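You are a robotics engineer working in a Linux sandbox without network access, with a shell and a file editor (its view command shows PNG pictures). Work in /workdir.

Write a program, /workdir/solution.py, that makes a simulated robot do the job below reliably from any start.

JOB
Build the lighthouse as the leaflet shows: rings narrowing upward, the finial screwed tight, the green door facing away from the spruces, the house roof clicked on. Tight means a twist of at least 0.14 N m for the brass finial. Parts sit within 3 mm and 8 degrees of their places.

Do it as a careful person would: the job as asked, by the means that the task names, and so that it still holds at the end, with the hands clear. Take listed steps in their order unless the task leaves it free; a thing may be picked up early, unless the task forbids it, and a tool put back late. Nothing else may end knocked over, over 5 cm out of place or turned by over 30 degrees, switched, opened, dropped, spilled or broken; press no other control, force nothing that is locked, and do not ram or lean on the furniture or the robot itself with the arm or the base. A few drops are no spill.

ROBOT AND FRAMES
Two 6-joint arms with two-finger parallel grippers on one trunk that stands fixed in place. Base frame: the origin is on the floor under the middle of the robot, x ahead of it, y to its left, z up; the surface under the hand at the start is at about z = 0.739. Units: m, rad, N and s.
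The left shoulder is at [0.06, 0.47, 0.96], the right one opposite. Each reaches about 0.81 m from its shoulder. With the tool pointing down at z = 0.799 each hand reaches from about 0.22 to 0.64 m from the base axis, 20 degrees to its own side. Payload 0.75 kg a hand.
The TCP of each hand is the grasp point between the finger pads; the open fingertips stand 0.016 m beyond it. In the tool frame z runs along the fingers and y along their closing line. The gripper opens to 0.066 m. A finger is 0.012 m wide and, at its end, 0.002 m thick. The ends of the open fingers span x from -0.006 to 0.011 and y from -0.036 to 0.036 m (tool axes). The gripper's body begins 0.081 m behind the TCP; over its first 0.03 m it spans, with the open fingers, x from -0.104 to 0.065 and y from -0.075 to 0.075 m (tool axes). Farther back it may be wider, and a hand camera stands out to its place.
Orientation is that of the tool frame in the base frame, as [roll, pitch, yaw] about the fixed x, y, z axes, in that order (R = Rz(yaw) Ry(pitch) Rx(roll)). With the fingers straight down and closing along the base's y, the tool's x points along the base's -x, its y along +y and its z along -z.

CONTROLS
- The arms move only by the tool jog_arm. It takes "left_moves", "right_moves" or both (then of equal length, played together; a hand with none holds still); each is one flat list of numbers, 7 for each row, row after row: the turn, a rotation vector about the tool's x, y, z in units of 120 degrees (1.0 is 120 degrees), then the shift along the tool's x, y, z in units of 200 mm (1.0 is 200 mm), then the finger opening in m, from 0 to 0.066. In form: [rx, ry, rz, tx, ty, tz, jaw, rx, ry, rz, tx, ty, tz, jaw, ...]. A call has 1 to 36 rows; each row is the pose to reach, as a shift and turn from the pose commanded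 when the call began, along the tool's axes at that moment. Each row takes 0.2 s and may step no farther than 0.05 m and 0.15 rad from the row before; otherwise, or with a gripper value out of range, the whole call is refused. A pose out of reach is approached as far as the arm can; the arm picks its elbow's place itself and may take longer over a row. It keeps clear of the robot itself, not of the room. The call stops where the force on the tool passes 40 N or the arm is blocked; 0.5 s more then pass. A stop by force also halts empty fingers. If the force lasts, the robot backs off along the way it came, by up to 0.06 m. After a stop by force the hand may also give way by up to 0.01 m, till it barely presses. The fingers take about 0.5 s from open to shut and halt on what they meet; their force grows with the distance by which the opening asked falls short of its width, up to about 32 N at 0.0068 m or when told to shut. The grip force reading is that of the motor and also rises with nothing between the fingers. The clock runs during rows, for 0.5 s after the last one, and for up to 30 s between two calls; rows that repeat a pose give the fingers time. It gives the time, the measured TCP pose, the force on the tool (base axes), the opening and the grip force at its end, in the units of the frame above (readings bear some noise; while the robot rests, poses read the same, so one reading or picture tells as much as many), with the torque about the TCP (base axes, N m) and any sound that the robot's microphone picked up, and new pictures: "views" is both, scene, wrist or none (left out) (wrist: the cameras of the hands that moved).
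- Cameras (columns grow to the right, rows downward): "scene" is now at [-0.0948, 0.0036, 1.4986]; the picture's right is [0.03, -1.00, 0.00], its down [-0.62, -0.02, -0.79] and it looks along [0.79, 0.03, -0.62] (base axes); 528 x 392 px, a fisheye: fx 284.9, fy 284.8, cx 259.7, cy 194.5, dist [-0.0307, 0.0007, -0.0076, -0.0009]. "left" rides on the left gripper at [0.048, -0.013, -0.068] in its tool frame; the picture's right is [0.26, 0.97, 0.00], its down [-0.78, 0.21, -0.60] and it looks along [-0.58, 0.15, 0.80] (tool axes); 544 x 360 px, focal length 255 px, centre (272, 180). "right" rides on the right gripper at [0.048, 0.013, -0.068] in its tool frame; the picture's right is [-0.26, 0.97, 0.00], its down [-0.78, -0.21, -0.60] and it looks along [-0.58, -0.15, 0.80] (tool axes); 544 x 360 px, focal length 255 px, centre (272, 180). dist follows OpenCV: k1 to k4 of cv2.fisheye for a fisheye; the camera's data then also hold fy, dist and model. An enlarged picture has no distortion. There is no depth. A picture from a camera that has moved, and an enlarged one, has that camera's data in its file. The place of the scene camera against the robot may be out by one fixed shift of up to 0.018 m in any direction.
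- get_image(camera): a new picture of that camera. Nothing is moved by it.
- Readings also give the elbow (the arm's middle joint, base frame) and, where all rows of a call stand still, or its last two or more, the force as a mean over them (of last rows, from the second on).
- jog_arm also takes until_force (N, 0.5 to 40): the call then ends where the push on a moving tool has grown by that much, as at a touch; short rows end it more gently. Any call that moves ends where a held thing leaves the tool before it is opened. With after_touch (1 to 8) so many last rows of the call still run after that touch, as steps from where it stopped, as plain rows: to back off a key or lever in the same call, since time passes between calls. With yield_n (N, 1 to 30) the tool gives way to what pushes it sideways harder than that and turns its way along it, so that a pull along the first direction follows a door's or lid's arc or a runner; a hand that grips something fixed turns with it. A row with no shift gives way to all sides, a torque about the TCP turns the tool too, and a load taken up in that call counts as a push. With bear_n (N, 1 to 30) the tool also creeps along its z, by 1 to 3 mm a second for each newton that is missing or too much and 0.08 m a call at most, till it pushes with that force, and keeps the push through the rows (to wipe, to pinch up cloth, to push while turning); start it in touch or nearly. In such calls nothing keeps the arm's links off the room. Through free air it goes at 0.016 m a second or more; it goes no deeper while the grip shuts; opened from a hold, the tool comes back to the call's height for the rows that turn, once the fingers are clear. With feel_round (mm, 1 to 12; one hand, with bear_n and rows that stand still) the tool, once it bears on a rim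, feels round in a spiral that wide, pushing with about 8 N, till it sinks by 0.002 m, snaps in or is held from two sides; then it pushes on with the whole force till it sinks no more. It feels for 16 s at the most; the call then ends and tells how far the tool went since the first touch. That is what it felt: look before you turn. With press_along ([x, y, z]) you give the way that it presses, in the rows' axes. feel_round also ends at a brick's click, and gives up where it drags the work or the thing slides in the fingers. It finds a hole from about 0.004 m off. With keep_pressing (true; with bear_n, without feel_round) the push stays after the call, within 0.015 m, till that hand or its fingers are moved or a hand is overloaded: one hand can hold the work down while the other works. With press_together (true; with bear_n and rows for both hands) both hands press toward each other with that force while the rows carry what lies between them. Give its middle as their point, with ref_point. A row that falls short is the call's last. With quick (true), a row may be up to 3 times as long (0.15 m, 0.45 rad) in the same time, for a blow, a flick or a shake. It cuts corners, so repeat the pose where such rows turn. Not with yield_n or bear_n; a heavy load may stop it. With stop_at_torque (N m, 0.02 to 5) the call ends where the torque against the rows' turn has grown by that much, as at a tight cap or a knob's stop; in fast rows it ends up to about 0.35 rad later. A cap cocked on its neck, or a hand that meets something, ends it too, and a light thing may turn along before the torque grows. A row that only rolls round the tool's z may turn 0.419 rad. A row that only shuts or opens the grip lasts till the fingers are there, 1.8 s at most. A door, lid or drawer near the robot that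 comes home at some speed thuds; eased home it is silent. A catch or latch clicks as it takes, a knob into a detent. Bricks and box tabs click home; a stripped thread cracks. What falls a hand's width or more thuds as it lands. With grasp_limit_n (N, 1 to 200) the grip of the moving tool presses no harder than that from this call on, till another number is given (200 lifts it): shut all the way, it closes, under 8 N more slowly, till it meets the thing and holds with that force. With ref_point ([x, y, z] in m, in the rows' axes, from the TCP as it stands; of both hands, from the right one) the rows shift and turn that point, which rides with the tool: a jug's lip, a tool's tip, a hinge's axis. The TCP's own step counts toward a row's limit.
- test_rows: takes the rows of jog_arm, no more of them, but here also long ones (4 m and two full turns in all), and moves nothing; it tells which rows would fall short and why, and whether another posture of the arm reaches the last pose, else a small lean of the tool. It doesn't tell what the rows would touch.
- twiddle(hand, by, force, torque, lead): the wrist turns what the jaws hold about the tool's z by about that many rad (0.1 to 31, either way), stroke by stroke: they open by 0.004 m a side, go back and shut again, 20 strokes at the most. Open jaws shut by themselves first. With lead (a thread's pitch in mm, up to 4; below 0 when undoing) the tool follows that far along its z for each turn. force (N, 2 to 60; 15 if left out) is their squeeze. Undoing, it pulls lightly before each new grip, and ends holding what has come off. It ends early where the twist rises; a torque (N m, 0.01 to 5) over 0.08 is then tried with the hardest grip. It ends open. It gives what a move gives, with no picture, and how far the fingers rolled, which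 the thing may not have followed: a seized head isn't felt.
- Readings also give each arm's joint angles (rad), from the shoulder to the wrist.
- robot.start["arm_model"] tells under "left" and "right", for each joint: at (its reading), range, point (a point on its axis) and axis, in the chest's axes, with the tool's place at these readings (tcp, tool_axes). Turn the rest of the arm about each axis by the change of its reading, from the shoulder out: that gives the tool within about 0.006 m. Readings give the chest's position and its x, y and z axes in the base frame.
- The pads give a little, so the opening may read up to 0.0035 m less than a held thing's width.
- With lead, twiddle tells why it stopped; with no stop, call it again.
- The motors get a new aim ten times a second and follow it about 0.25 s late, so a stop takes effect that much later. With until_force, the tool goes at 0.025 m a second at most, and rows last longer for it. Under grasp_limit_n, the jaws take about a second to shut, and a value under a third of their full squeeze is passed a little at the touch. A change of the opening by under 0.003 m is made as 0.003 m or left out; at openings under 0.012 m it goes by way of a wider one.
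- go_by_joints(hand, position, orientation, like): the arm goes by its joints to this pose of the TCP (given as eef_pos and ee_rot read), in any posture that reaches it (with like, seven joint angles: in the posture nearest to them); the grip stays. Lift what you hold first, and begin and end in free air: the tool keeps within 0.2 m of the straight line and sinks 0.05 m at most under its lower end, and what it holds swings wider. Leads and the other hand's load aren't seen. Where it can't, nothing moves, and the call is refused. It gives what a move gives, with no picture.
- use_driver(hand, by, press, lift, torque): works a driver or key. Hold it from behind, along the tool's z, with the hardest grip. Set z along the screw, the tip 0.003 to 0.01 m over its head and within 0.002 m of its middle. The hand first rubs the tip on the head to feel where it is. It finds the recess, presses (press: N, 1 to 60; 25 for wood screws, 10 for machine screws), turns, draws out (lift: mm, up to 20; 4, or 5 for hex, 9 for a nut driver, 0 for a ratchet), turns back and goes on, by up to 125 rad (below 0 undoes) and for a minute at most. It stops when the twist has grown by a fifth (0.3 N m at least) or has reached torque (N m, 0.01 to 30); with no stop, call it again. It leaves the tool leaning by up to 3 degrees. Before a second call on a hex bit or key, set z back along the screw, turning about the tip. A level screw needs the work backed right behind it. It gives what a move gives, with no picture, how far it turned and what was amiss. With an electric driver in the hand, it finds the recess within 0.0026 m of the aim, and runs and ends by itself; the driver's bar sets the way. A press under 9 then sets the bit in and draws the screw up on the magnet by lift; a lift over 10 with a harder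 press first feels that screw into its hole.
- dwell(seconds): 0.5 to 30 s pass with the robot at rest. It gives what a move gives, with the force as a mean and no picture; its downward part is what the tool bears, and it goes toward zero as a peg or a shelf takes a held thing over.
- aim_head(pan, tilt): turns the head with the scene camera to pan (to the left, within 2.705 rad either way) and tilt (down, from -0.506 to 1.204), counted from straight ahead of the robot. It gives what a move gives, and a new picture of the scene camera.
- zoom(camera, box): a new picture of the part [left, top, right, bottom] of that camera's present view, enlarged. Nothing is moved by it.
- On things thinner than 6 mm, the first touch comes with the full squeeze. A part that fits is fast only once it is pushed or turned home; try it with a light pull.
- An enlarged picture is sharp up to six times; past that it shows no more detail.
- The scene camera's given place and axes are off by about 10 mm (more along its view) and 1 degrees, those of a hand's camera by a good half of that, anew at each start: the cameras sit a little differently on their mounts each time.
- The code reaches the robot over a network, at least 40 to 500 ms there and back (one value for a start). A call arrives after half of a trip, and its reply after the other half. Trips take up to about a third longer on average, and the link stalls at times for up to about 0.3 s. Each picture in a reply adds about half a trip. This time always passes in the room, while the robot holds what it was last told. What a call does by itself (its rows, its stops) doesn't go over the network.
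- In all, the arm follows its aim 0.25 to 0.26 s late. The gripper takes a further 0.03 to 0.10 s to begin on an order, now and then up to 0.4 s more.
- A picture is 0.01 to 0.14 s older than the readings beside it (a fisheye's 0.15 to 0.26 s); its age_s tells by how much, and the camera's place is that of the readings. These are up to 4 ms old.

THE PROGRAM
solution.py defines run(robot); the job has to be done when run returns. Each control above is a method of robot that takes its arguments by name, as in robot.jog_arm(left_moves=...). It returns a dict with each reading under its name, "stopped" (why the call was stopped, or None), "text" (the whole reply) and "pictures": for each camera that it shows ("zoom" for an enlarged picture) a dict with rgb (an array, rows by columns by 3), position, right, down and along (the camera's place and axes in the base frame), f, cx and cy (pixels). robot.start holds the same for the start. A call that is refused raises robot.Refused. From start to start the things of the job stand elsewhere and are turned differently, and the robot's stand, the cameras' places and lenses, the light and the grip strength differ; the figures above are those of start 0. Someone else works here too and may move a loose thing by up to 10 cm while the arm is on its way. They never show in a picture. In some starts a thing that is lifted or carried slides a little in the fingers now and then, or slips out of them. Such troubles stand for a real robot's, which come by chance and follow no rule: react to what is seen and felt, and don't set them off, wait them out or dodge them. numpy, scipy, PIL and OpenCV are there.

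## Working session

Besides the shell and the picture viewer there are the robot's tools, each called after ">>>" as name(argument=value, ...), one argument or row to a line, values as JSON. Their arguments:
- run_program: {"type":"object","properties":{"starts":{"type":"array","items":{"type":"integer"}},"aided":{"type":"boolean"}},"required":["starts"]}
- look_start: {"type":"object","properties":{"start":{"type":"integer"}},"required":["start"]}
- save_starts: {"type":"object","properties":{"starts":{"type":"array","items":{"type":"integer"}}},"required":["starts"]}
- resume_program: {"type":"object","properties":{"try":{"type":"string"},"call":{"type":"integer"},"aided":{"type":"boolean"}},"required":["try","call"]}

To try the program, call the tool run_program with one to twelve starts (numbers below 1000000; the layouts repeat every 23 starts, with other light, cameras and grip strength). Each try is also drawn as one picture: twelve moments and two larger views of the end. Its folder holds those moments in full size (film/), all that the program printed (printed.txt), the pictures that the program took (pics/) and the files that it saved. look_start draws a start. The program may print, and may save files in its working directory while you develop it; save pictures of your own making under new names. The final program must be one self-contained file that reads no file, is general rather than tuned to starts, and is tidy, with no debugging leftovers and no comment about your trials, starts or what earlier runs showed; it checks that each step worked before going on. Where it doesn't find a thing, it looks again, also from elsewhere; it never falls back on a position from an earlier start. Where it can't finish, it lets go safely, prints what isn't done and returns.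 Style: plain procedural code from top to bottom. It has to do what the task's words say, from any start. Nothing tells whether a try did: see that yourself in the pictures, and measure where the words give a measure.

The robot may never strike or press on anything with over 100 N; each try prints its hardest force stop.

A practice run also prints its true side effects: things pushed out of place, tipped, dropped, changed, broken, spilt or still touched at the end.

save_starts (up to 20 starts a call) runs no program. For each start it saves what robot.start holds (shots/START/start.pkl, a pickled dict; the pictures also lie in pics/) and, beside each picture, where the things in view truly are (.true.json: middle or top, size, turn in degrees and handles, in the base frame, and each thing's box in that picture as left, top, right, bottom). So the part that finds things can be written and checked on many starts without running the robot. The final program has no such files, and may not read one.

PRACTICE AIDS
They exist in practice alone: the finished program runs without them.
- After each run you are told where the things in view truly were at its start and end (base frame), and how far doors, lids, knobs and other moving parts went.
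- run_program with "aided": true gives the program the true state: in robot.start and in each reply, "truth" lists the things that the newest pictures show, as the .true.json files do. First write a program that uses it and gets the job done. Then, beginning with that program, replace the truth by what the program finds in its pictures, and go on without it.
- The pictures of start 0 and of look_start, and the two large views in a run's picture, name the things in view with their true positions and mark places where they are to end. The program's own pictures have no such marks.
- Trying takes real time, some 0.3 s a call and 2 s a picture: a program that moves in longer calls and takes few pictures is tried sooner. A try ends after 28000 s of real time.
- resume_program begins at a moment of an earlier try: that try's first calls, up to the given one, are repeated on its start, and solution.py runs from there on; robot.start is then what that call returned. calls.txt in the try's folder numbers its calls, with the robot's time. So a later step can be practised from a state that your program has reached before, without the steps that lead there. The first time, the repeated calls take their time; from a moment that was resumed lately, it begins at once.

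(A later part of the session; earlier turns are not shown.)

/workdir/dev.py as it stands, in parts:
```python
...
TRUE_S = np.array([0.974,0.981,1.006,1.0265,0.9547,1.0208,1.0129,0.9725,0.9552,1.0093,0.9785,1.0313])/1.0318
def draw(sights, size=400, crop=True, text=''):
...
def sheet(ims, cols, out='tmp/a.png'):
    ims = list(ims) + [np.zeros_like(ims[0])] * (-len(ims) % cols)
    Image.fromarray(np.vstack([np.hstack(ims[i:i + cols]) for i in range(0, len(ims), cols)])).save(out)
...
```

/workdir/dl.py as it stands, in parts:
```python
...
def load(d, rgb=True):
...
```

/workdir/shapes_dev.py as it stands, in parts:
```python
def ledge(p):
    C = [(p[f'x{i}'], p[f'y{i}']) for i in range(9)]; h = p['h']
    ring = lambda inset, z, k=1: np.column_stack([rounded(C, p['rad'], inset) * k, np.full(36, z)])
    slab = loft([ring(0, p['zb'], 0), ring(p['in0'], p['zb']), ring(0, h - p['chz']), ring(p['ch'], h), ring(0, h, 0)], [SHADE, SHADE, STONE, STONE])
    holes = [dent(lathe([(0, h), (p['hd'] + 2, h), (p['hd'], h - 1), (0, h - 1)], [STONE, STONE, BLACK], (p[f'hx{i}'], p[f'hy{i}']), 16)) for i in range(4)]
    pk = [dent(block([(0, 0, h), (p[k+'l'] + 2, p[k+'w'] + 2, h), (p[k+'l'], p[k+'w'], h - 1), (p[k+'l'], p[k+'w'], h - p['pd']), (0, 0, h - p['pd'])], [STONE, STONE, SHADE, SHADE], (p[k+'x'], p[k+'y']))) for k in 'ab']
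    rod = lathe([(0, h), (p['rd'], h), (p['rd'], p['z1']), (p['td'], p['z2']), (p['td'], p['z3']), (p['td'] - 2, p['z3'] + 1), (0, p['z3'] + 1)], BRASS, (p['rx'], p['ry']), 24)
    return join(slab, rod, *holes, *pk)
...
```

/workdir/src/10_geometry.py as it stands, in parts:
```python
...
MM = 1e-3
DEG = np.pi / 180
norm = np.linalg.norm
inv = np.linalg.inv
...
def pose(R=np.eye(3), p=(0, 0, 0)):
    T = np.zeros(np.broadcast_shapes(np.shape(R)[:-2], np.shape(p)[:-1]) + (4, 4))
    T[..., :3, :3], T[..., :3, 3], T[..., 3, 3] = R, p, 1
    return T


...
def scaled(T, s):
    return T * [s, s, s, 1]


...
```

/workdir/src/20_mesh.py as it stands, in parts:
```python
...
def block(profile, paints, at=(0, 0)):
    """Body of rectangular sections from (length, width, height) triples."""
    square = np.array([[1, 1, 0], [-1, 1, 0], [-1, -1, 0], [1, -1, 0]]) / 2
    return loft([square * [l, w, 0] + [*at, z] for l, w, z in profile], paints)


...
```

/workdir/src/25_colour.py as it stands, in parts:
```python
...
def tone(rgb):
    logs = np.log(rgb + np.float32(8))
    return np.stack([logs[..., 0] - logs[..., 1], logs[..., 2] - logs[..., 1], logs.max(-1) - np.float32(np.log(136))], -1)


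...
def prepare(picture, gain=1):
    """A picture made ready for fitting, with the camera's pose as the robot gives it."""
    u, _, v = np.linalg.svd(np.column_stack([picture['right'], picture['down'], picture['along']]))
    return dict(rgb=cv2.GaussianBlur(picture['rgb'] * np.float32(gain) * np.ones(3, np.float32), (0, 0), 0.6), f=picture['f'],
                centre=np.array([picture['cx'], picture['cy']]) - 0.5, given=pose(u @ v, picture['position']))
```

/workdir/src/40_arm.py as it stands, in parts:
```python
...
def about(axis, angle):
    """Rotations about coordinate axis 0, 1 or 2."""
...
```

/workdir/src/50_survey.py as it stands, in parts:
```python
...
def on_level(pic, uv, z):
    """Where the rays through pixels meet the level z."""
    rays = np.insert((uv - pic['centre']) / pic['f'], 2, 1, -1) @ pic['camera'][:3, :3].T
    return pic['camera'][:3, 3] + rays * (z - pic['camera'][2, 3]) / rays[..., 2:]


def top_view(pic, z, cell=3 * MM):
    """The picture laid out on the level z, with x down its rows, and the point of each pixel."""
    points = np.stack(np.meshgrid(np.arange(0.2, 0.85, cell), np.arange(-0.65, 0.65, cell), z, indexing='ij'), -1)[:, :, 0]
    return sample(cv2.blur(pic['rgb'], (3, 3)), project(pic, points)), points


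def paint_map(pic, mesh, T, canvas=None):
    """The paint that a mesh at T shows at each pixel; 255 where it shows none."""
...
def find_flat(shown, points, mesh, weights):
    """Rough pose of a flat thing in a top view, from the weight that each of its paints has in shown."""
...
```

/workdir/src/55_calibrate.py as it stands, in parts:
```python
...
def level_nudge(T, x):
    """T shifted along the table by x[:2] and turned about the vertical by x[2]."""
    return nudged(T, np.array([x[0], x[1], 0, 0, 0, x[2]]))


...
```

```bash
cd /workdir && cat src/50_survey.py src/55_calibrate.py dev.py dl.py keep.sh tmp/k1.py exp/e2.py
```

```text
# ---------------------------------------------------------------- the view from the head


def mosaic(tiles, f=1600, size=(2500, 900)):
    """One picture, evenly exposed, out of enlarged pictures that share an axis."""
    rgb, cover = np.zeros(size[::-1] + (3,), np.float32), np.zeros(size[::-1], bool)
    cx, cy = size[0] / 2, size[1] / 2
    for tile in tiles:
        k = f / tile['f']
        A = np.array([[k, 0, cx - 0.5 - k * (tile['cx'] - 0.5)], [0, k, cy - 0.5 - k * (tile['cy'] - 0.5)]])
        part = cv2.warpAffine(tile['rgb'], A, size, flags=cv2.INTER_CUBIC, borderMode=cv2.BORDER_REPLICATE)
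        new = cv2.warpAffine(np.full(tile['rgb'].shape[:2], 255, np.uint8), A, size) == 255
        both = new & cover
        gain = np.median((rgb[both] + 1) / (part[both] + 1.0)) if both.any() else 1.0
        rgb[new & ~cover] = part[new & ~cover] * gain
        cover |= new
    return {**tiles[0], 'rgb': rgb, 'f': f, 'cx': cx, 'cy': cy}


def project(pic, points):
    return pixels(pic, apply(inv(pic['camera']), points))


def on_level(pic, uv, z):
    """Where the rays through pixels meet the level z."""
    rays = np.insert((uv - pic['centre']) / pic['f'], 2, 1, -1) @ pic['camera'][:3, :3].T
    return pic['camera'][:3, 3] + rays * (z - pic['camera'][2, 3]) / rays[..., 2:]


def top_view(pic, z, cell=3 * MM):
    """The picture laid out on the level z, with x down its rows, and the point of each pixel."""
    points = np.stack(np.meshgrid(np.arange(0.2, 0.85, cell), np.arange(-0.65, 0.65, cell), z, indexing='ij'), -1)[:, :, 0]
    return sample(cv2.blur(pic['rgb'], (3, 3)), project(pic, points)), points


def paint_map(pic, mesh, T, canvas=None):
    """The paint that a mesh at T shows at each pixel; 255 where it shows none."""
    canvas = np.full(pic['rgb'].shape[:2], 255, np.uint8) if canvas is None else canvas
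    V = apply(T, mesh['V'])
    front = np.flatnonzero(((mesh['N'] @ T[:3, :3].T) * V[mesh['F'][:, 0]]).sum(1) < 0)
    corners = np.int32(np.clip(pixels(pic, V), -1e4, 1e4) * 16)[mesh['F']]
    for face in front:
        cv2.fillConvexPoly(canvas, corners[face], int(mesh['paint'][face]), cv2.LINE_8, 4)
    return canvas


def stone_gain(pic, T):
    """The gains that give the ledge, seen at T, its usual colour."""
    return STONE_COLOUR / np.median(pic['rgb'][paint_map(pic, LEDGE, T) == STONE], axis=0)


def find_flat(shown, points, mesh, weights):
    """Rough pose of a flat thing in a top view, from the weight that each of its paints has in shown."""
    above = dict(rgb=np.zeros((129, 129, 3)), f=100 / (3 * MM), centre=np.array([64, 64]))
    shown = np.pad(np.float32(shown), 64)
    best = (-np.inf,)
    for yaw in np.arange(0, 360, 3) * DEG:
        T = scaled(pose(about(2, yaw)), USUAL_SIZE)
        paints = paint_map(above, mesh, pose(np.array([Y, X, -Z]), 100 * Z) @ T)
        around = cv2.dilate(np.uint8(paints != 255), np.ones((7, 7)))
        pattern = np.select([paints == paint for paint in weights], list(weights.values()), -1.0 * around)
        _, score, _, (column, row) = cv2.minMaxLoc(cv2.matchTemplate(shown, np.float32(pattern), cv2.TM_CCORR))
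        if score > best[0]:
            best = score, shifted(T, points[row, column])
    return best[1]


def find_ledge(pic, table):
    view, points = top_view(pic, table + DECK * MM)
    pale = np.log(view.min(2) + 8)
    pale = np.clip((pale - np.median(pale)) / 0.25 - 1, -1, 1)
    return find_flat(pale, points - Z * DECK * MM, LEDGE, {STONE: 1, SHADE: -4})


def find_mats(pic, ledge):
    """Rough poses of the green mats to the left and to the right of the ledge."""
    view, points = top_view(pic, ledge[2, 3] + MAT_THICKNESS * MM)
    green = 2 * likeness(tone(view), MAT) - 1
    return [scaled(find_flat(green * (side * (points[..., 1] - ledge[1, 3]) > 0), points - Z * MAT_THICKNESS * MM, PAD, {MAT: 1}),
                   ledge[2, 2] / USUAL_SIZE) for side in (1, -1)]


# ---------------------------------------------------------------- calibration


def level_nudge(T, x):
    """T shifted along the table by x[:2] and turned about the vertical by x[2]."""
    return nudged(T, np.array([x[0], x[1], 0, 0, 0, x[2]]))


def finger_screen(arm, gap):
    return fingers_mesh(gap), inv(arm.mount)


def find_mount(arm, pic):
    """Corrects the place of a hand's camera by where it sees the fingers."""
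    mesh, T = finger_screen(arm, pic['gap'])
    given = arm.mount
    x = np.append((inv(slide(pic, mesh, T, 16 * MM, 32 * MM)) - given)[:3, 3], [0, 0, 0])
    sight = dict(pic=pic, mesh=mesh, place=lambda x: inv(nudged(given, x)))
    arm.mount = nudged(given, fit([sight], [6 * MM] * 3 + [0.006] * 3, (12, 8, 5, 3), x)[0])
    return sight['support']


def calibrate(w, scene, shots):
    """Makes the cameras, the joints' zeros and the places of ledge and mats agree with all pictures."""
    spreads = dict(ledge=[0.02, 0.02, 0.05], height=[0.012], size=[0.03], mats=[0.02, 0.02, 0.05] * 2,
                   scene=[0.015] * 3 + [0.015] * 3,
                   **{hand: [0.008] * 3 + [0.02] * 3 + [2 * MM] * 3 + [0.006] * 3 for hand in HANDS})
    sigma = np.concatenate(list(spreads.values()))
    at = dict(zip(spreads, np.split(np.arange(len(sigma)), np.cumsum([len(v) for v in spreads.values()]))))

    def thing(k, x):
        T = level_nudge(w.ledge, x[at['ledge']]) if k == 0 else level_nudge(w.mats[k - 1], x[at['mats']][3 * k - 3:])
        return scaled(shifted(T, Z * x[at['height']]), 1 + x[at['size'][0]])

    def camera(pic, x):
        if pic is scene:
            return nudged(w.head, x[at['scene']])
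        own = x[at[pic['hand']]]
        return links(pic['hand'], pic['q'] + own[:6])[0] @ nudged(w.arms[pic['hand']].mount, own[6:])

    sights = []
    for pic in [scene, *shots]:
        own, screens = at[pic.get('hand', 'scene')], []
        if pic is not scene:
            arm = w.arms[pic['hand']]
            pic['q'], screens = true_angles(arm, pic['angles']), [finger_screen(arm, pic['gap'])]
            sights.append(dict(pic=pic, mesh=screens[0][0], free=own[6:], count=60,
                               place=lambda x, arm=arm, own=own: inv(nudged(arm.mount, x[own[6:]]))))
        for k, mesh in enumerate([LEDGE, PAD, PAD]):
            sights.append(dict(pic=pic, mesh=mesh, others=screens, free=[*range(11), *own], count=250 if k == 0 else 100,
                               place=lambda x, pic=pic, k=k: inv(camera(pic, x)) @ thing(k, x)))
    x = fit(sights, sigma, (24, 16, 10, 6, 4, 3))[0]
    w.ledge, *w.mats = (thing(k, x) for k in range(3))
    w.head = scene['camera'] = camera(scene, x)
    w.size, w.table = w.ledge[2, 2], w.ledge[2, 3]
    for hand, arm in w.arms.items():
        arm.zero, arm.mount = arm.zero + x[at[hand][:6]], nudged(arm.mount, x[at[hand][6:]])
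    return [s['support'] for s in sights if s['mesh'] is LEDGE]


import glob, sys, time, pickle, json, os
from dl import *
for f in sorted(glob.glob('/workdir/src/*.py')): exec(compile(open(f).read(), f, 'exec'))
np.set_printoptions(linewidth=220, suppress=True, precision=2)
TRUE_S = np.array([0.974,0.981,1.006,1.0265,0.9547,1.0208,1.0129,0.9725,0.9552,1.0093,0.9785,1.0313])/1.0318
def draw(sights, size=400, crop=True, text=''):
    pic = sights[0]['pic']; uv = np.concatenate([s['line']['uv'] for s in sights] + [np.zeros((0, 2))])
    h, w = pic['rgb'].shape[:2]
    if crop and len(uv): c = (uv.min(0) + uv.max(0)) / 2; half = (uv.max(0) - uv.min(0)).max() / 2 + 12
    else: c = np.array([w, h]) / 2; half = w / 2
    k = size / 2 / half
    A = np.array([[k, 0, size / 2 - k * c[0]], [0, k, size / 2 - k * c[1]]])
    im = cv2.warpAffine(np.clip(pic['rgb'], 0, 255).astype(np.uint8), A, (size, size), flags=cv2.INTER_CUBIC)
    for s in sights:
        for p, hh in zip(s['line']['uv'], s.get('hit', np.ones(9999))):
            q = A @ [*p, 1]; cv2.circle(im, (int(q[0] * 16), int(q[1] * 16)), 10, (0, 255, 255) if hh > 0.5 else (255, 0, 255), -1, cv2.LINE_AA, 4)
    cv2.putText(im, text, (3, 14), 0, 0.45, (255, 255, 0), 1, cv2.LINE_AA)
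    return im
def sheet(ims, cols, out='tmp/a.png'):
    ims = list(ims) + [np.zeros_like(ims[0])] * (-len(ims) % cols)
    Image.fromarray(np.vstack([np.hstack(ims[i:i + cols]) for i in range(0, len(ims), cols)])).save(out)
def refine_shape(build, par, sights, fixed=(), sig=1.5, reaches=(6, 4, 3, 3)):
    """sights carry T (camera from model, scaled) or place+sigma; refine par and every pose."""
    keys = [k for k in par if k not in fixed]; p0 = dict(par)
    for reach in reaches:
        cache = {}
        H = np.eye(len(keys)) / sig**2; g = np.array([p0[k] - par[k] for k in keys]) / sig**2
        for s in sights:
            arg = s.get('arg', ())
            if arg not in cache:
                mesh = build(par, *arg); cache[arg] = mesh, [(build({**par, k: par[k] + 0.01}, *arg)['V'] - mesh['V']) / 0.01 for k in keys]
            mesh, dV = cache[arg]; s['mesh'] = mesh
            if 'sigma' not in s: s['place'] = lambda x, T=s['T']: nudged(T, x); s['x'] = None
            sigma = np.array(s.get('sigma', [0.02] * 3 + [0.2] * 3))
            x, _ = fit([s], sigma, (reach, reach), s.get('x')); s['x'] = x; s['T'] = T = s['place'](x)
            if s['support'] < 0.2: continue
            gap, w, slope = match(s, T, reach * 0.4)
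            a, b = mesh['edges'][s['line']['edge']].T; t = s['line']['t'][:, None]; pull = slope[:, [3, 7, 11]] @ T[:3, :3]
            Jp = np.stack([((d[a] * (1 - t) + d[b] * t) * pull).sum(1) for d in dV], 1); Jx = slope @ s['moves']
            A = Jx.T @ (Jx * w[:, None]) + np.diag(sigma ** -2); B = Jp.T @ (Jx * w[:, None])
            H += Jp.T @ (Jp * w[:, None]) - B @ inv(A) @ B.T; g += Jp.T @ (gap * w) - B @ inv(A) @ (Jx.T @ (gap * w) - x / sigma ** 2)
        for k, d in zip(keys, np.linalg.solve(H, g)): par[k] = float(par[k] + d)
    print(' '.join(f'{k}={par[k]:.2f}' + (f'(±{e:.1f})' if e > 0.4 else '') for k, e in zip(keys, np.sqrt(np.diag(inv(H))))), '| support', np.percentile([s['support'] for s in sights], [0, 20, 50, 100]))
def save_par(name, par):
    d = json.load(open('par.json')) if os.path.exists('par.json') else {}
    d[name] = par; json.dump(d, open('par.json', 'w'))
def true_ledge(L, st):
    tr = [t for t in L[0][2]['truth'] if t['name'] == 'granite ledge'][0]
    return scaled(pose(turn(Z * tr['yaw'] * DEG), [*tr['centre'][:2], tr['foot_top_z'][0]]), TRUE_S[st])
def lock(pic, mesh, T0, reach, rolls=(0,), sig=(0.02, 0.1), others=()):
    best = None
    for roll in rolls:
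        c = unit(apply(T0, mesh['V'].mean(0))); T = pose(turn(c * roll * DEG)) @ T0
        T = slide(pic, mesh, T, reach * T[2, 3] / pic['f'], 0, others)
        sg = dict(pic=pic, mesh=mesh, place=lambda x: nudged(T, x), others=others)
        x, _ = fit([sg], [sig[0]] * 3 + [sig[1]] * 3, (12, 8, 6, 4, 3)); sg['T'] = nudged(T, x)
        if best is None or sg['support'] > best['support']: best = sg
    return best
import pickle, json, glob, os
import numpy as np
from PIL import Image
def load(d, rgb=True):
    L = pickle.load(open(d + '/log.pkl', 'rb'))
    files = {}
    for f in sorted(glob.glob(d + '/pics/*.png'), key=lambda f: int(os.path.basename(f).split('_')[0])):
        files.setdefault(f.split('_')[-1][:-4], []).append(f)
    for i, (name, kw, r, dt) in enumerate(L):
        for c, p in r.get('pictures', {}).items():
            p['file'] = files[c].pop(0)
            if rgb: p['rgb'] = np.array(Image.open(p['file']).convert('RGB'))
    return L
#!/bin/bash
# keep.sh NAME : copy the latest run's data to data/NAME_start
n=$(ls runs | sort | tail -1 | cut -d_ -f1)
for d in runs/${n}_start*; do s=${d##*start}; mkdir -p data/$1_$s; cp -r $d/pics $d/*.pkl $d/printed.txt data/$1_$s/; done
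exec(open('dev.py').read())
for st in (3,7):
    M=pickle.load(open(f'tmp/mos{st}.pkl','rb')); L=load(f'data/e4_{st}'); start=L[0][2]; res=[]
    for sub in (slice(None),slice(0,6),slice(6,12)):
        t=time.time()
        w=SimpleNamespace(arms={h:new_arm(h,start) for h in HANDS}); pic=prepare(M['m']); w.head=pic['camera']=pic['given']
        W=find_ledge(pic,.74); pic=prepare(M['m'],stone_gain(pic,inv(w.head)@W)); pic['camera']=w.head
        s=dict(pic=pic,mesh=LEDGE,place=lambda x:inv(w.head)@scaled(level_nudge(W,x),1+x[3])); w.ledge=w.head@s['place'](fit([s],[.01,.01,.05,.04],(16,10,6))[0])
        w.mats=find_mats(pic,w.ledge); shots=[]
        for h in HANDS:
            P=[(kw,r) for n,kw,r,dt in L if kw.get('tag')=='cal' and h in r['pictures']][sub]; arm=w.arms[h]
            mk=lambda kw,r:dict(prepare(r['pictures'][h],arm.gain),hand=h,angles=joints_for(h,read_pose(kw['last'],h)),gap=.066)
            sup=find_mount(arm,mk(*P[0])); p=mk(*P[0]); arm.gain=stone_gain(p,inv(links(h,p['angles'])[0]@arm.mount)@w.ledge); g=arm.gain.copy(); arm.gain/=arm.gain[1]
            shots+=[mk(*a) for a in P]
        sup=calibrate(w,pic,shots)
        print(st,round(time.time()-t,1),np.percentile(sup,[0,20,50]),'ledge',(w.ledge-M['W'])[:3,3]*1e3,'s',round(w.size/TRUE_S[st],4),*[a.zero*1e3 for a in w.arms.values()],g)
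        res.append(w)
    for w in res[1:]:
        for h,sg in (('left',1),('right',-1)):
            for p in ([.48,0,.78],[.5,.35*sg,.78],[.5,0,.97]):
                q=joints_for(h,tool(p,-sg*.5,.5)); f=lambda w:apply(inv(w.ledge if p[1]==0 else w.mats[h=='right']),links(h,q+w.arms[h].zero)[0][:3,3])
                print((f(w)-f(res[0]))*1e3,end='')
        print()

def run(robot):
    begin(robot)
    r = move(left=tool([0.25, 0.68, 1.0], 40), right=tool([0.25, -0.68, 1.0], -40), hold=2)
    r = call('aim_head', pan=0.0, tilt=0.9)
    call('dwell', seconds=1.0)
    sc = call('get_image', camera='scene')['pictures']['scene']
    for v in (-0.125, 0.10):
        for u in (-0.5, -0.25, 0, 0.25, 0.5) if v < 0 else (-0.625, -0.375, -0.125, 0.125, 0.375, 0.625):
            c = project(sc, sc['position'] + sc['along'] + u * sc['right'] + v * sc['down'])
            zoom('scene', c, 43 / (1 + u * u), 'survey')
    finish()
```

View /workdir/start0/pics/000_scene.png

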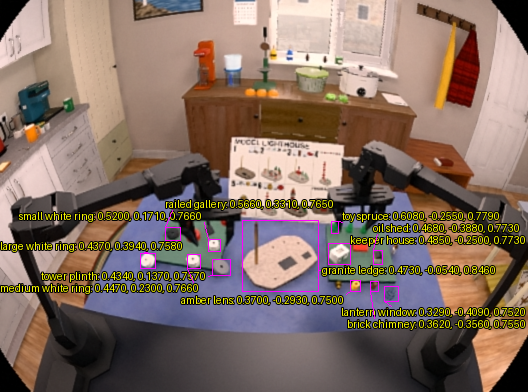

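```bash
cd /workdir && cat exp/base.py | head -120; cat > tmp/v.py <<'E'
exec(open('dev.py').read())
ims=[]
for st in map(int,sys.argv[1:]):
    M=pickle.load(open(f'tmp/mos{st}.pkl','rb'))
    ims.append(cv2.resize(np.clip(M['m']['rgb']*M['gain'],0,255).astype(np.uint8),None,fx=.64,fy=.64,interpolation=cv2.INTER_AREA))
sheet(ims,1)
E
python3 tmp/v.py 0 2; python3 -c "
import pickle
M=pickle.load(open('tmp/mos0.pkl','rb'))
for t in M['truth']: print(t)
"
```

```text
import time, pickle
import numpy as np
import cv2
from scipy.spatial.transform import Rotation as Rot

LOG = []
ST = {}

def pose(R, p):
    T = np.eye(4); T[:3, :3] = R; T[:3, 3] = p
    return T
def rv(v): return Rot.from_rotvec(np.asarray(v, float)).as_matrix()
def logr(R): return Rot.from_matrix(R).as_rotvec()
def read_pose(r, h): return pose(Rot.from_euler('xyz', r[h + '_ee_rot']).as_matrix(), r[h + '_eef_pos'])
DOWN = np.diag([-1., 1, -1])
def tool(p, yaw=0, lean=0, roll=0):
    return pose(rv([0, 0, np.radians(yaw)]) @ rv([0, -np.radians(lean), 0]) @ DOWN @ rv([0, 0, np.radians(roll)]), p)

def begin(robot):
    ST['robot'] = robot; ST['r'] = robot.start
    ST['cmd'] = {h: read_pose(robot.start, h) for h in ('left', 'right')}
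    ST['jaw'] = {h: 0.066 for h in ('left', 'right')}
    LOG.append(('start', {}, robot.start, 0))

def call(name, tag=None, **kw):
    t = time.time()
    r = getattr(ST['robot'], name)(**kw)
    if 'left_eef_pos' in r: ST['r'] = r
    LOG.append((name, dict(kw, tag=tag, cmd={h: T.copy() for h, T in ST['cmd'].items()}, last={k: v for k, v in ST['r'].items() if k not in ('pictures', 'text', 'truth')}), r, time.time() - t))
    return r

def move(jaw=None, step=0.04, hold=0, n=None, **kw):
    tg = {h: kw.pop(h) for h in ('left', 'right') if h in kw}
    D = {h: np.linalg.inv(ST['cmd'][h]) @ T for h, T in tg.items()}
    n = n or int(max(max(np.ceil(np.linalg.norm(d[:3, 3]) / step), np.ceil(np.linalg.norm(logr(d[:3, :3])) / 0.13), 1) for d in D.values()))
    for h, d in D.items():
        if jaw is not None: ST['jaw'][h] = jaw
        rows = []
        for k in list(range(1, n + 1)) + [n] * hold:
            rows += list(logr(d[:3, :3]) * k / n / np.radians(120)) + list(d[:3, 3] * k / n / 0.2) + [ST['jaw'][h]]
        kw[h + '_moves'] = [float(x) for x in rows]
        ST['cmd'][h] = tg[h]
    r = call('jog_arm', **kw)
    if r['stopped']: print('STOP', r['stopped'])
    return r

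def project(pic, P):
    d = np.asarray(P, float) - pic['position']
    x, y, z = d @ pic['right'], d @ pic['down'], d @ pic['along']
    if 'dist' in pic and pic.get('model') == 'fisheye':
        rr = np.hypot(x, y); th = np.arctan2(rr, z); k = pic['dist']
        s = th * (1 + k[0] * th**2 + k[1] * th**4 + k[2] * th**6 + k[3] * th**8) / max(rr, 1e-9)
        return np.array([pic['cx'] + pic['f'] * s * x, pic['cy'] + pic['fy'] * s * y])
    return np.array([pic['cx'] + pic['f'] * x / z, pic['cy'] + pic['f'] * y / z])

def zoom(cam, c, half, tag=None):
    return call('zoom', tag=tag, camera=cam, box=[int(c[0] - half), int(c[1] - half), int(c[0] + half), int(c[1] + half)])

def finish():
    out = []
    for name, kw, r, dt in LOG:
        r = dict(r); r['pictures'] = {c: {k: v for k, v in p.items() if k != 'rgb'} for c, p in r.get('pictures', {}).items()}
        out.append((name, kw, r, dt))
    pickle.dump(out, open('log.pkl', 'wb'))

SIGN = {'left': np.array([-1., 1, 1, -1, 1, -1]), 'right': np.ones(6)}
SH = {'left': np.array([0.06, 0.47, 0.96]), 'right': np.array([0.06, -0.47, 0.96])}
UP, BEND, FORE, HAND = 0.30585, 0.19596, 0.3, 0.1997
TOOL0 = np.array([[0., 0, 1], [0, 1, 0], [-1, 0, 0]])
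def joints(r, h): return np.delete(r[h + '_joint angles'], 2) * SIGN[h]
def fk(h, q):
    R1 = rv([0, 0, q[0]]); a = q[1] + BEND
    e = SH[h] + R1 @ [UP * np.sin(a), 0, UP * np.cos(a)]
    R3 = R1 @ rv([0, q[1] + q[2] - np.pi / 2, 0])
    R = R3 @ rv([q[3], 0, 0]) @ rv([0, q[4], 0]) @ rv([q[5], 0, 0])
    return pose(R @ TOOL0, e + R3[:, 0] * FORE + R[:, 0] * HAND)
def ik(h, T):
    w = T[:3, 3] - HAND * T[:3, 2] - SH[h]; d = np.linalg.norm(w)
    assert d < UP + FORE - 0.002, ('reach', d)
    q1 = np.arctan2(w[1], w[0])
    a = np.arctan2(np.hypot(w[0], w[1]), w[2]) - np.arccos((UP**2 + d * d - FORE**2) / (2 * UP * d))
    q3 = np.pi - np.arccos((UP**2 + FORE**2 - d * d) / (2 * UP * FORE)) + BEND
    M = (rv([0, 0, q1]) @ rv([0, a - BEND + q3 - np.pi / 2, 0])).T @ T[:3, :3] @ TOOL0.T
    return np.array([q1, a - BEND, q3, np.arctan2(M[1, 0], -M[2, 0]), np.arccos(M[0, 0]), np.arctan2(M[0, 1], M[0, 2])])
def jmove(h, T, jaw=None, hold=0, **kw):
    C = ST['cmd'][h]; qa, qb = ik(h, C), ik(h, T)
    if jaw is not None: ST['jaw'][h] = jaw
    for n in range(1, 60):
        P = [C] + [fk(h, qa + (qb - qa) * k / n) for k in range(1, n + 1)]
        if all(np.linalg.norm(a[:3, 3] - b[:3, 3]) < 0.045 and np.linalg.norm(logr(a[:3, :3].T @ b[:3, :3])) < 0.14 for a, b in zip(P, P[1:])): break
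    P = P[1:] + [P[-1]] * hold
    while P:
        rows = []
        for A in P[:36]:
            d = np.linalg.inv(ST['cmd'][h]) @ A
            rows += list(logr(d[:3, :3]) / np.radians(120)) + list(d[:3, 3] / 0.2) + [ST['jaw'][h]]
        ST['cmd'][h] = P[:36][-1]; P = P[36:]
        r = call('jog_arm', **{h + '_moves': [float(x) for x in rows]}, **({} if P else kw))
        if r['stopped'] or 'out of reach' in r['text']: print('STOP', r['stopped'], [l for l in r['text'].split('\n') if 'reach' in l])
    return r
def show(tag, h='right'):
    r = ST['r']; T = read_pose(r, h); C = ST['cmd'][h]
    print(tag, 't', r['time_s'], 'err mm', np.round((T[:3, 3] - C[:3, 3]) * 1e3, 1), 'dq mrad', np.round((ik(h, T) - ik(h, C)) * 1e3, 1), 'F', r[h + '_contact_force'], 'gap', r[h+'_finger_gap'])
{'name': 'granite ledge', 'centre': [0.473, -0.054, 0.846], 'size': [0.244, 0.168, 0.214], 'yaw': -55.0, 'tilt': 0, 'foot_top_z': [0.739, 0.953]}
{'name': 'tower plinth', 'centre': [0.434, 0.137, 0.757], 'size': [0.055, 0.055, 0.011], 'yaw': -179.0, 'tilt': 32, 'foot_top_z': [0.736, 0.778]}
{'name': 'large red ring', 'centre': [0.559, 0.252, 0.766], 'size': [0.051, 0.051, 0.02], 'yaw': -95.0, 'tilt': 0, 'foot_top_z': [0.756, 0.775]}
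{'name': 'large white ring', 'centre': [0.437, 0.394, 0.758], 'size': [0.048, 0.048, 0.02], 'yaw': -150.0, 'tilt': 28, 'foot_top_z': [0.735, 0.781]}
{'name': 'medium red ring', 'centre': [0.644, 0.14, 0.766], 'size': [0.046, 0.046, 0.02], 'yaw': -137.0, 'tilt': 0, 'foot_top_z': [0.756, 0.775]}
{'name': 'medium white ring', 'centre': [0.447, 0.23, 0.766], 'size': [0.043, 0.043, 0.02], 'yaw': 98.0, 'tilt': 0, 'foot_top_z': [0.756, 0.775]}
{'name': 'small red ring', 'centre': [0.68, 0.298, 0.766], 'size': [0.04, 0.04, 0.02], 'yaw': 96.0, 'tilt': 0, 'foot_top_z': [0.756, 0.775]}
{'name': 'small white ring', 'centre': [0.52, 0.171, 0.766], 'size': [0.038, 0.038, 0.02], 'yaw': -129.0, 'tilt': 0, 'foot_top_z': [0.756, 0.775]}
{'name': 'railed gallery', 'centre': [0.566, 0.331, 0.765], 'size': [0.05, 0.05, 0.019], 'yaw': -95.0, 'tilt': 0, 'foot_top_z': [0.756, 0.774]}
{'name': 'amber lens', 'centre': [0.37, -0.293, 0.75], 'size': [0.025, 0.025, 0.023], 'yaw': -71.0, 'tilt': 0, 'foot_top_z': [0.739, 0.761]}
{'name': 'lantern window', 'centre': [0.329, -0.409, 0.752], 'size': [0.032, 0.032, 0.026], 'yaw': 48.0, 'tilt': 0, 'foot_top_z': [0.739, 0.765]}
{'name': 'lantern dome', 'centre': [0.677, 0.225, 0.765], 'size': [0.04, 0.04, 0.019], 'yaw': 168.0, 'tilt': 0, 'foot_top_z': [0.756, 0.774]}
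{'name': 'keeper house', 'centre': [0.485, -0.25, 0.773], 'size': [0.053, 0.038, 0.034], 'yaw': -55.0, 'tilt': 0, 'foot_top_z': [0.756, 0.79]}
{'name': 'brick chimney', 'centre': [0.362, -0.356, 0.755], 'size': [0.011, 0.011, 0.032], 'yaw': 102.0, 'tilt': 0, 'foot_top_z': [0.739, 0.771]}
{'name': 'oil shed', 'centre': [0.468, -0.388, 0.773], 'size': [0.029, 0.026, 0.035], 'yaw': 170.0, 'tilt': 0, 'foot_top_z': [0.756, 0.791]}
{'name': 'toy spruce', 'centre': [0.608, -0.255, 0.779], 'size': [0.026, 0.026, 0.07], 'yaw': -95.0, 'tilt': 0, 'foot_top_z': [0.744, 0.814]}
```

View /workdir/tmp/a.png

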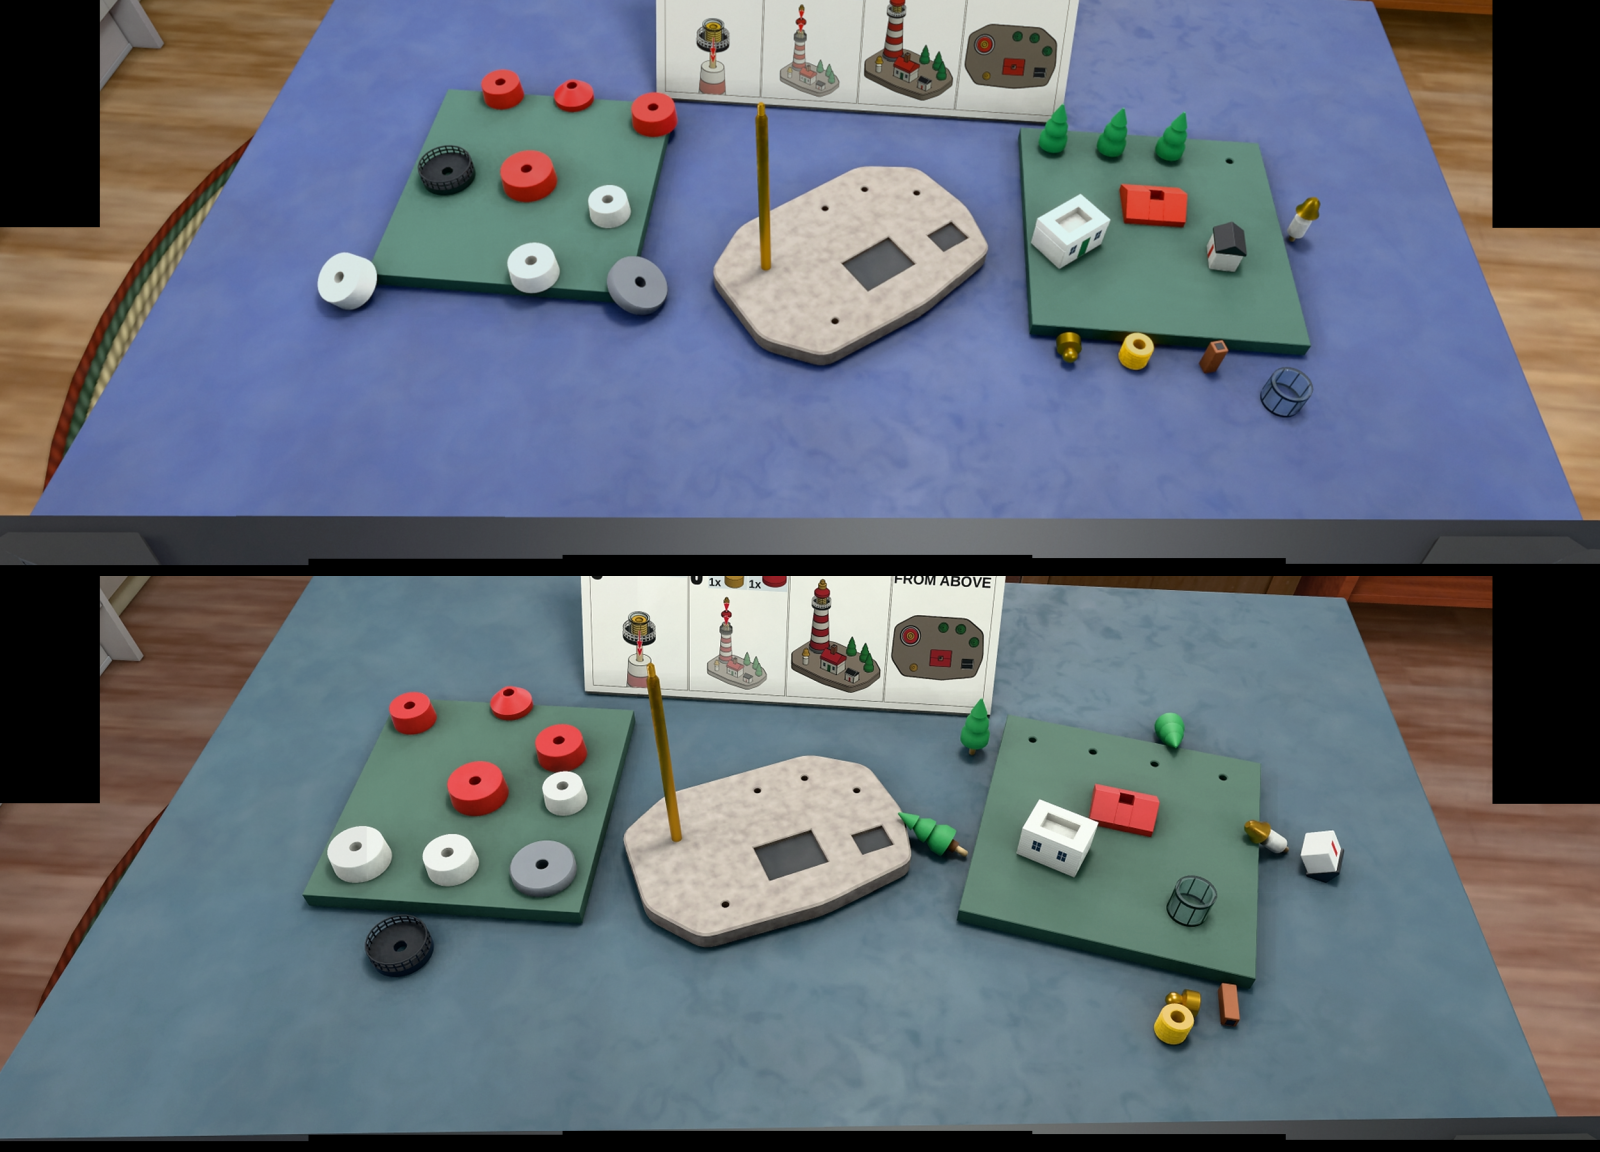

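```bash
cd /workdir && cat > tmp/l1.py <<'E'
exec(open('dev.py').read())
CARD=block([(0,0,0),(2,400,0),(2,400,280),(0,0,280)],WHITE,(1,0))
FOOT=block([(0,0,0),(60,400,0),(60,400,1),(0,0,1)],WHITE,(30,0))
ims=[]
for st in range(12):
    M=pickle.load(open(f'tmp/mos{st}.pkl','rb')); pic=prepare(M['m'],M['gain']); pic['camera']=M['cam']; W=M['W']
    view,points=top_view(pic,W[2,3])
    t=tone(view); white=2*(t[...,2]>0.3)*(np.abs(t[...,:2]).max(-1)<.12)-1.
    white[norm(points-W[:3,3],axis=-1)<.13]=0
    T=find_flat(white,points,FOOT,{WHITE:1}); T=scaled(T,1/USUAL_SIZE)
    if T[0,0]<0: T=T@pose(about(2,np.pi),X*.0576)
    s=dict(pic=pic,mesh=CARD,place=lambda x:inv(M['cam'])@level_nudge(T,x)@pose(about(1,.3+x[3])@np.diag([1,1+x[4],1])))
    x,C=fit([s],[.02,.02,.1,.2,.1],(40,25,16,10,6,3))
    print(st,level_nudge(T,x)[:3,3],x[:2]*1e3,np.arctan2(T[1,0],T[0,0])/DEG+x[2]/DEG,(.3+x[3])/DEG,400*(1+x[4]),400*(1+x[4])/TRUE_S[st],s['support'],np.median(t[white>0],0))
    ims.append(draw([s],400))
sheet(ims,4)
E
python3 tmp/l1.py
```

```text
0 [ 0.75 -0.04  0.74] [-15.39   7.87] 21.396897393475186 -19.125273804456533 386.8934117464202 409.8527949075528 0.3423004436291021 [-0.01 -0.04  0.48]
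1 [0.79 0.05 0.74] [-5.05 -1.54] 1.3672848963454916 36.34530499906128 369.7839550569655 388.93280818325894 0.31995567189363405 [-0.01 -0.05  0.49]
2 [0.76 0.02 0.74] [-3.28 -2.79] 18.932490197688026 -72.41907011579636 389.85256416262627 399.8507710765386 0.09822531488001007 [-0.01 -0.05  0.57]
3 [0.78 0.06 0.74] [-5.87  1.63] 29.726736207179 -25.5845066375058 408.5770342175299 410.6865892894763 0.2695617812687126 [ 0.   -0.05  0.48]
4 [0.78 0.08 0.75] [-2.83 -0.53] 22.982303822510147 -39.28744731234764 398.71263068517806 430.9120062228624 0.21462069234456302 [-0.01 -0.04  0.46]
5 [0.78 0.08 0.73] [-13.76   5.61] -4.815064041716413 17.943382737176552 362.873194452545 366.7834659444906 0.295130968334919 [-0.   -0.04  0.56]
6 [0.77 0.03 0.75] [-9.33  2.13] 26.181261740602988 -21.992830121454332 375.51621887794687 382.5230868183094 0.4304323080317018 [-0.01 -0.05  0.47]
7 [ 0.78 -0.03  0.74] [-7.04 -2.99] 3.229548252569342 39.02259256236421 374.3858062483747 397.2146785471188 0.33487155445696665 [ 0.   -0.05  0.53]
8 [ 0.77 -0.13  0.74] [-18.84   7.84] -1.6137647588362234 46.42861903237436 372.28825255334317 402.14302657510416 0.239184472763997 [-0.01 -0.04  0.43]
9 [0.78 0.12 0.74] [-11.88  11.24] 32.523202257663925 -23.18688146934065 384.290793602492 392.85766455865576 0.26888088614958244 [-0.01 -0.05  0.39]
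10 [0.78 0.13 0.73] [-14.75 -11.77] 3.7433216470561392 35.26156377717079 370.598889921162 390.78582996490036 0.3442449919106523 [-0.   -0.04  0.44]
11 [0.77 0.03 0.75] [-15.52   3.04] -6.326010220114573 25.074459916985404 376.6117814338902 376.79437223260726 0.3260813962672287 [-0.   -0.04  0.5 ]
```

View /workdir/tmp/a.png

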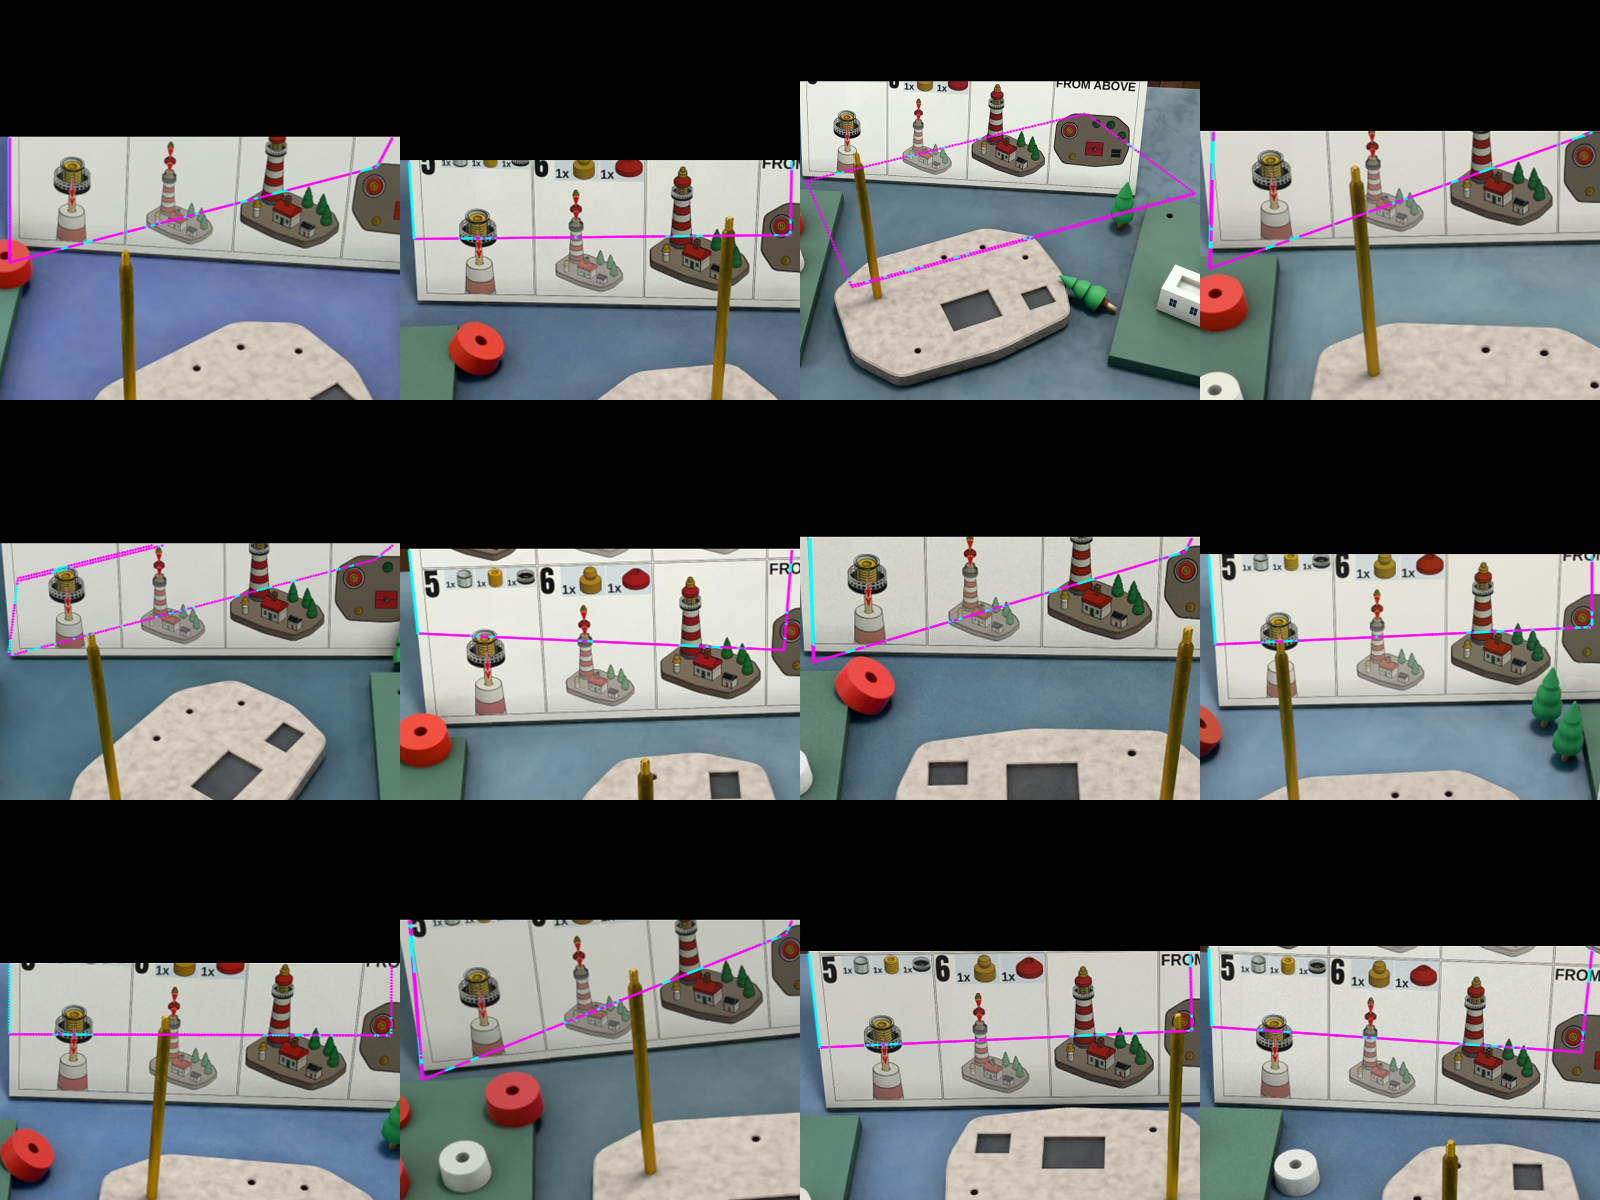

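```bash
cd /workdir && cat >> src/50_survey.py <<'E'
def find_leaflet(pic, ledge):
    """The ends of the line on which the leaflet stands: the near edge of the large white patch behind the ledge."""
    t = tone(pic['rgb'])
    white = (t[..., 2] > 0.1) & (np.abs(t[..., :2] + [0, 0.03]).max(-1) < 0.09)
    white &= cv2.erode(paint_map(pic, LEDGE, inv(pic['camera']) @ ledge), np.ones((15, 15))) == 255
    _, labels, stats, _ = cv2.connectedComponentsWithStats(cv2.morphologyEx(np.uint8(white), cv2.MORPH_CLOSE, np.ones((3, 61))))
    card = labels == 1 + stats[1:, cv2.CC_STAT_AREA].argmax()
    columns = np.flatnonzero(card.any(0))
    foot = on_level(pic, np.stack([columns, len(card) - card[::-1, columns].argmax(0)], 1), ledge[2, 3])
    slope, offset = siegelslopes(foot[::4, 0], foot[::4, 1])
    y = foot[np.abs(foot[:, 0] - offset - slope * foot[:, 1]) < 0.08, 1]
    return np.array([[offset + slope * end, end, ledge[2, 3]] for end in (y.min(), y.max())])


E
sed -i 's/^import numpy as np$/import numpy as np\nfrom scipy.spatial import ConvexHull, cKDTree\nfrom scipy.stats import siegelslopes/' src/10_geometry.py
cat > tmp/l1.py <<'E'
exec(open('dev.py').read())
ims=[]
for st in range(12):
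    M=pickle.load(open(f'tmp/mos{st}.pkl','rb')); pic=prepare(M['m'],M['gain']); pic['camera']=M['cam']; W=M['W']
    a,b=find_leaflet(pic,W); d=b-a
    T=pose(about(2,np.arctan2(-d[0],d[1])),(a+b)/2); CARD=block([(0,0,0),(2,norm(d)/MM,0),(2,norm(d)/MM,280),(0,0,280)],WHITE,(1,0))
    s=dict(pic=pic,mesh=CARD,place=lambda x:inv(M['cam'])@level_nudge(T,x)@pose(about(1,.3+x[3])@np.diag([1,1+x[4],1])))
    x,C=fit([s],[.02,.02,.1,.2,.1],(25,16,10,6,3))
    print(st,a,b,norm(d),x[:2]*1e3,x[2]/DEG,(.3+x[3])/DEG,norm(d)*(1+x[4]),s['support'])
    ims.append(draw([s],300))
sheet(ims,4)
E
python3 tmp/l1.py
```

```text
0 [ 0.66 -0.3   0.74] [0.7  0.14 0.74] 0.44392218954624735 [0.89 9.88] -0.06710765585725972 29.85562449750623 0.4236162693024454 0.9065478617543998
1 [ 0.69 -0.21  0.74] [0.69 0.24 0.74] 0.4475646586344393 [ 0.05 -0.05] -0.04341848253483996 29.98316111741764 0.4230224582887304 0.9559945831742576
2 [ 0.66 -0.22  0.74] [0.71 0.22 0.74] 0.44893994691343464 [0.68 4.35] -0.06950914251764469 30.005600937497984 0.42378395699914045 0.9466130918366048
3 [ 0.72 -0.19  0.74] [0.7  0.26 0.74] 0.4483259077426401 [ 0.1  -3.15] 0.025144482537529166 29.55965321804161 0.4243860183421727 0.9686134549467623
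4 [ 0.71 -0.17  0.75] [0.7  0.27 0.75] 0.4472819028257828 [ 0.08 -3.16] -0.08615570658698024 29.750137565718926 0.42357570026153984 0.9330331831875198
5 [ 0.68 -0.2   0.73] [0.66 0.25 0.73] 0.44936168394513665 [ 0.11 -1.57] -0.023815493953072524 29.825114639610405 0.4233923330901255 0.9535050118305168
6 [ 0.7  -0.22  0.75] [0.7  0.23 0.75] 0.4484142823425017 [ 0.08 -0.08] -0.04341815487807221 29.66080966807701 0.4239425931806848 0.9732278324787468
7 [ 0.69 -0.3   0.74] [0.68 0.15 0.74] 0.45036299417553 [-0.09  3.21] -0.06300641413023599 30.05688430776029 0.4243113166389456 0.941277407705785
8 [ 0.66 -0.39  0.74] [0.69 0.06 0.74] 0.44759683119579746 [0.37 7.47] -0.04862936954055332 28.360197091651354 0.43357076763559066 0.7467405568733121
9 [ 0.75 -0.14  0.74] [0.69 0.3  0.74] 0.44409188961231555 [ 0.2 -4.2] 0.09145280773379597 29.6014315697124 0.4364045904077781 0.74763772929192
10 [ 0.69 -0.13  0.73] [0.68 0.32 0.73] 0.4497884630561148 [-0.34  1.75] -0.08034093016566635 28.97510609418662 0.4397672544026054 0.7450276132618331
11 [ 0.66 -0.24  0.75] [0.68 0.21 0.75] 0.4529813459208338 [0.19 1.97] 0.017686551569103193 29.780948054608164 0.4243881190277934 0.9949758496931912
```

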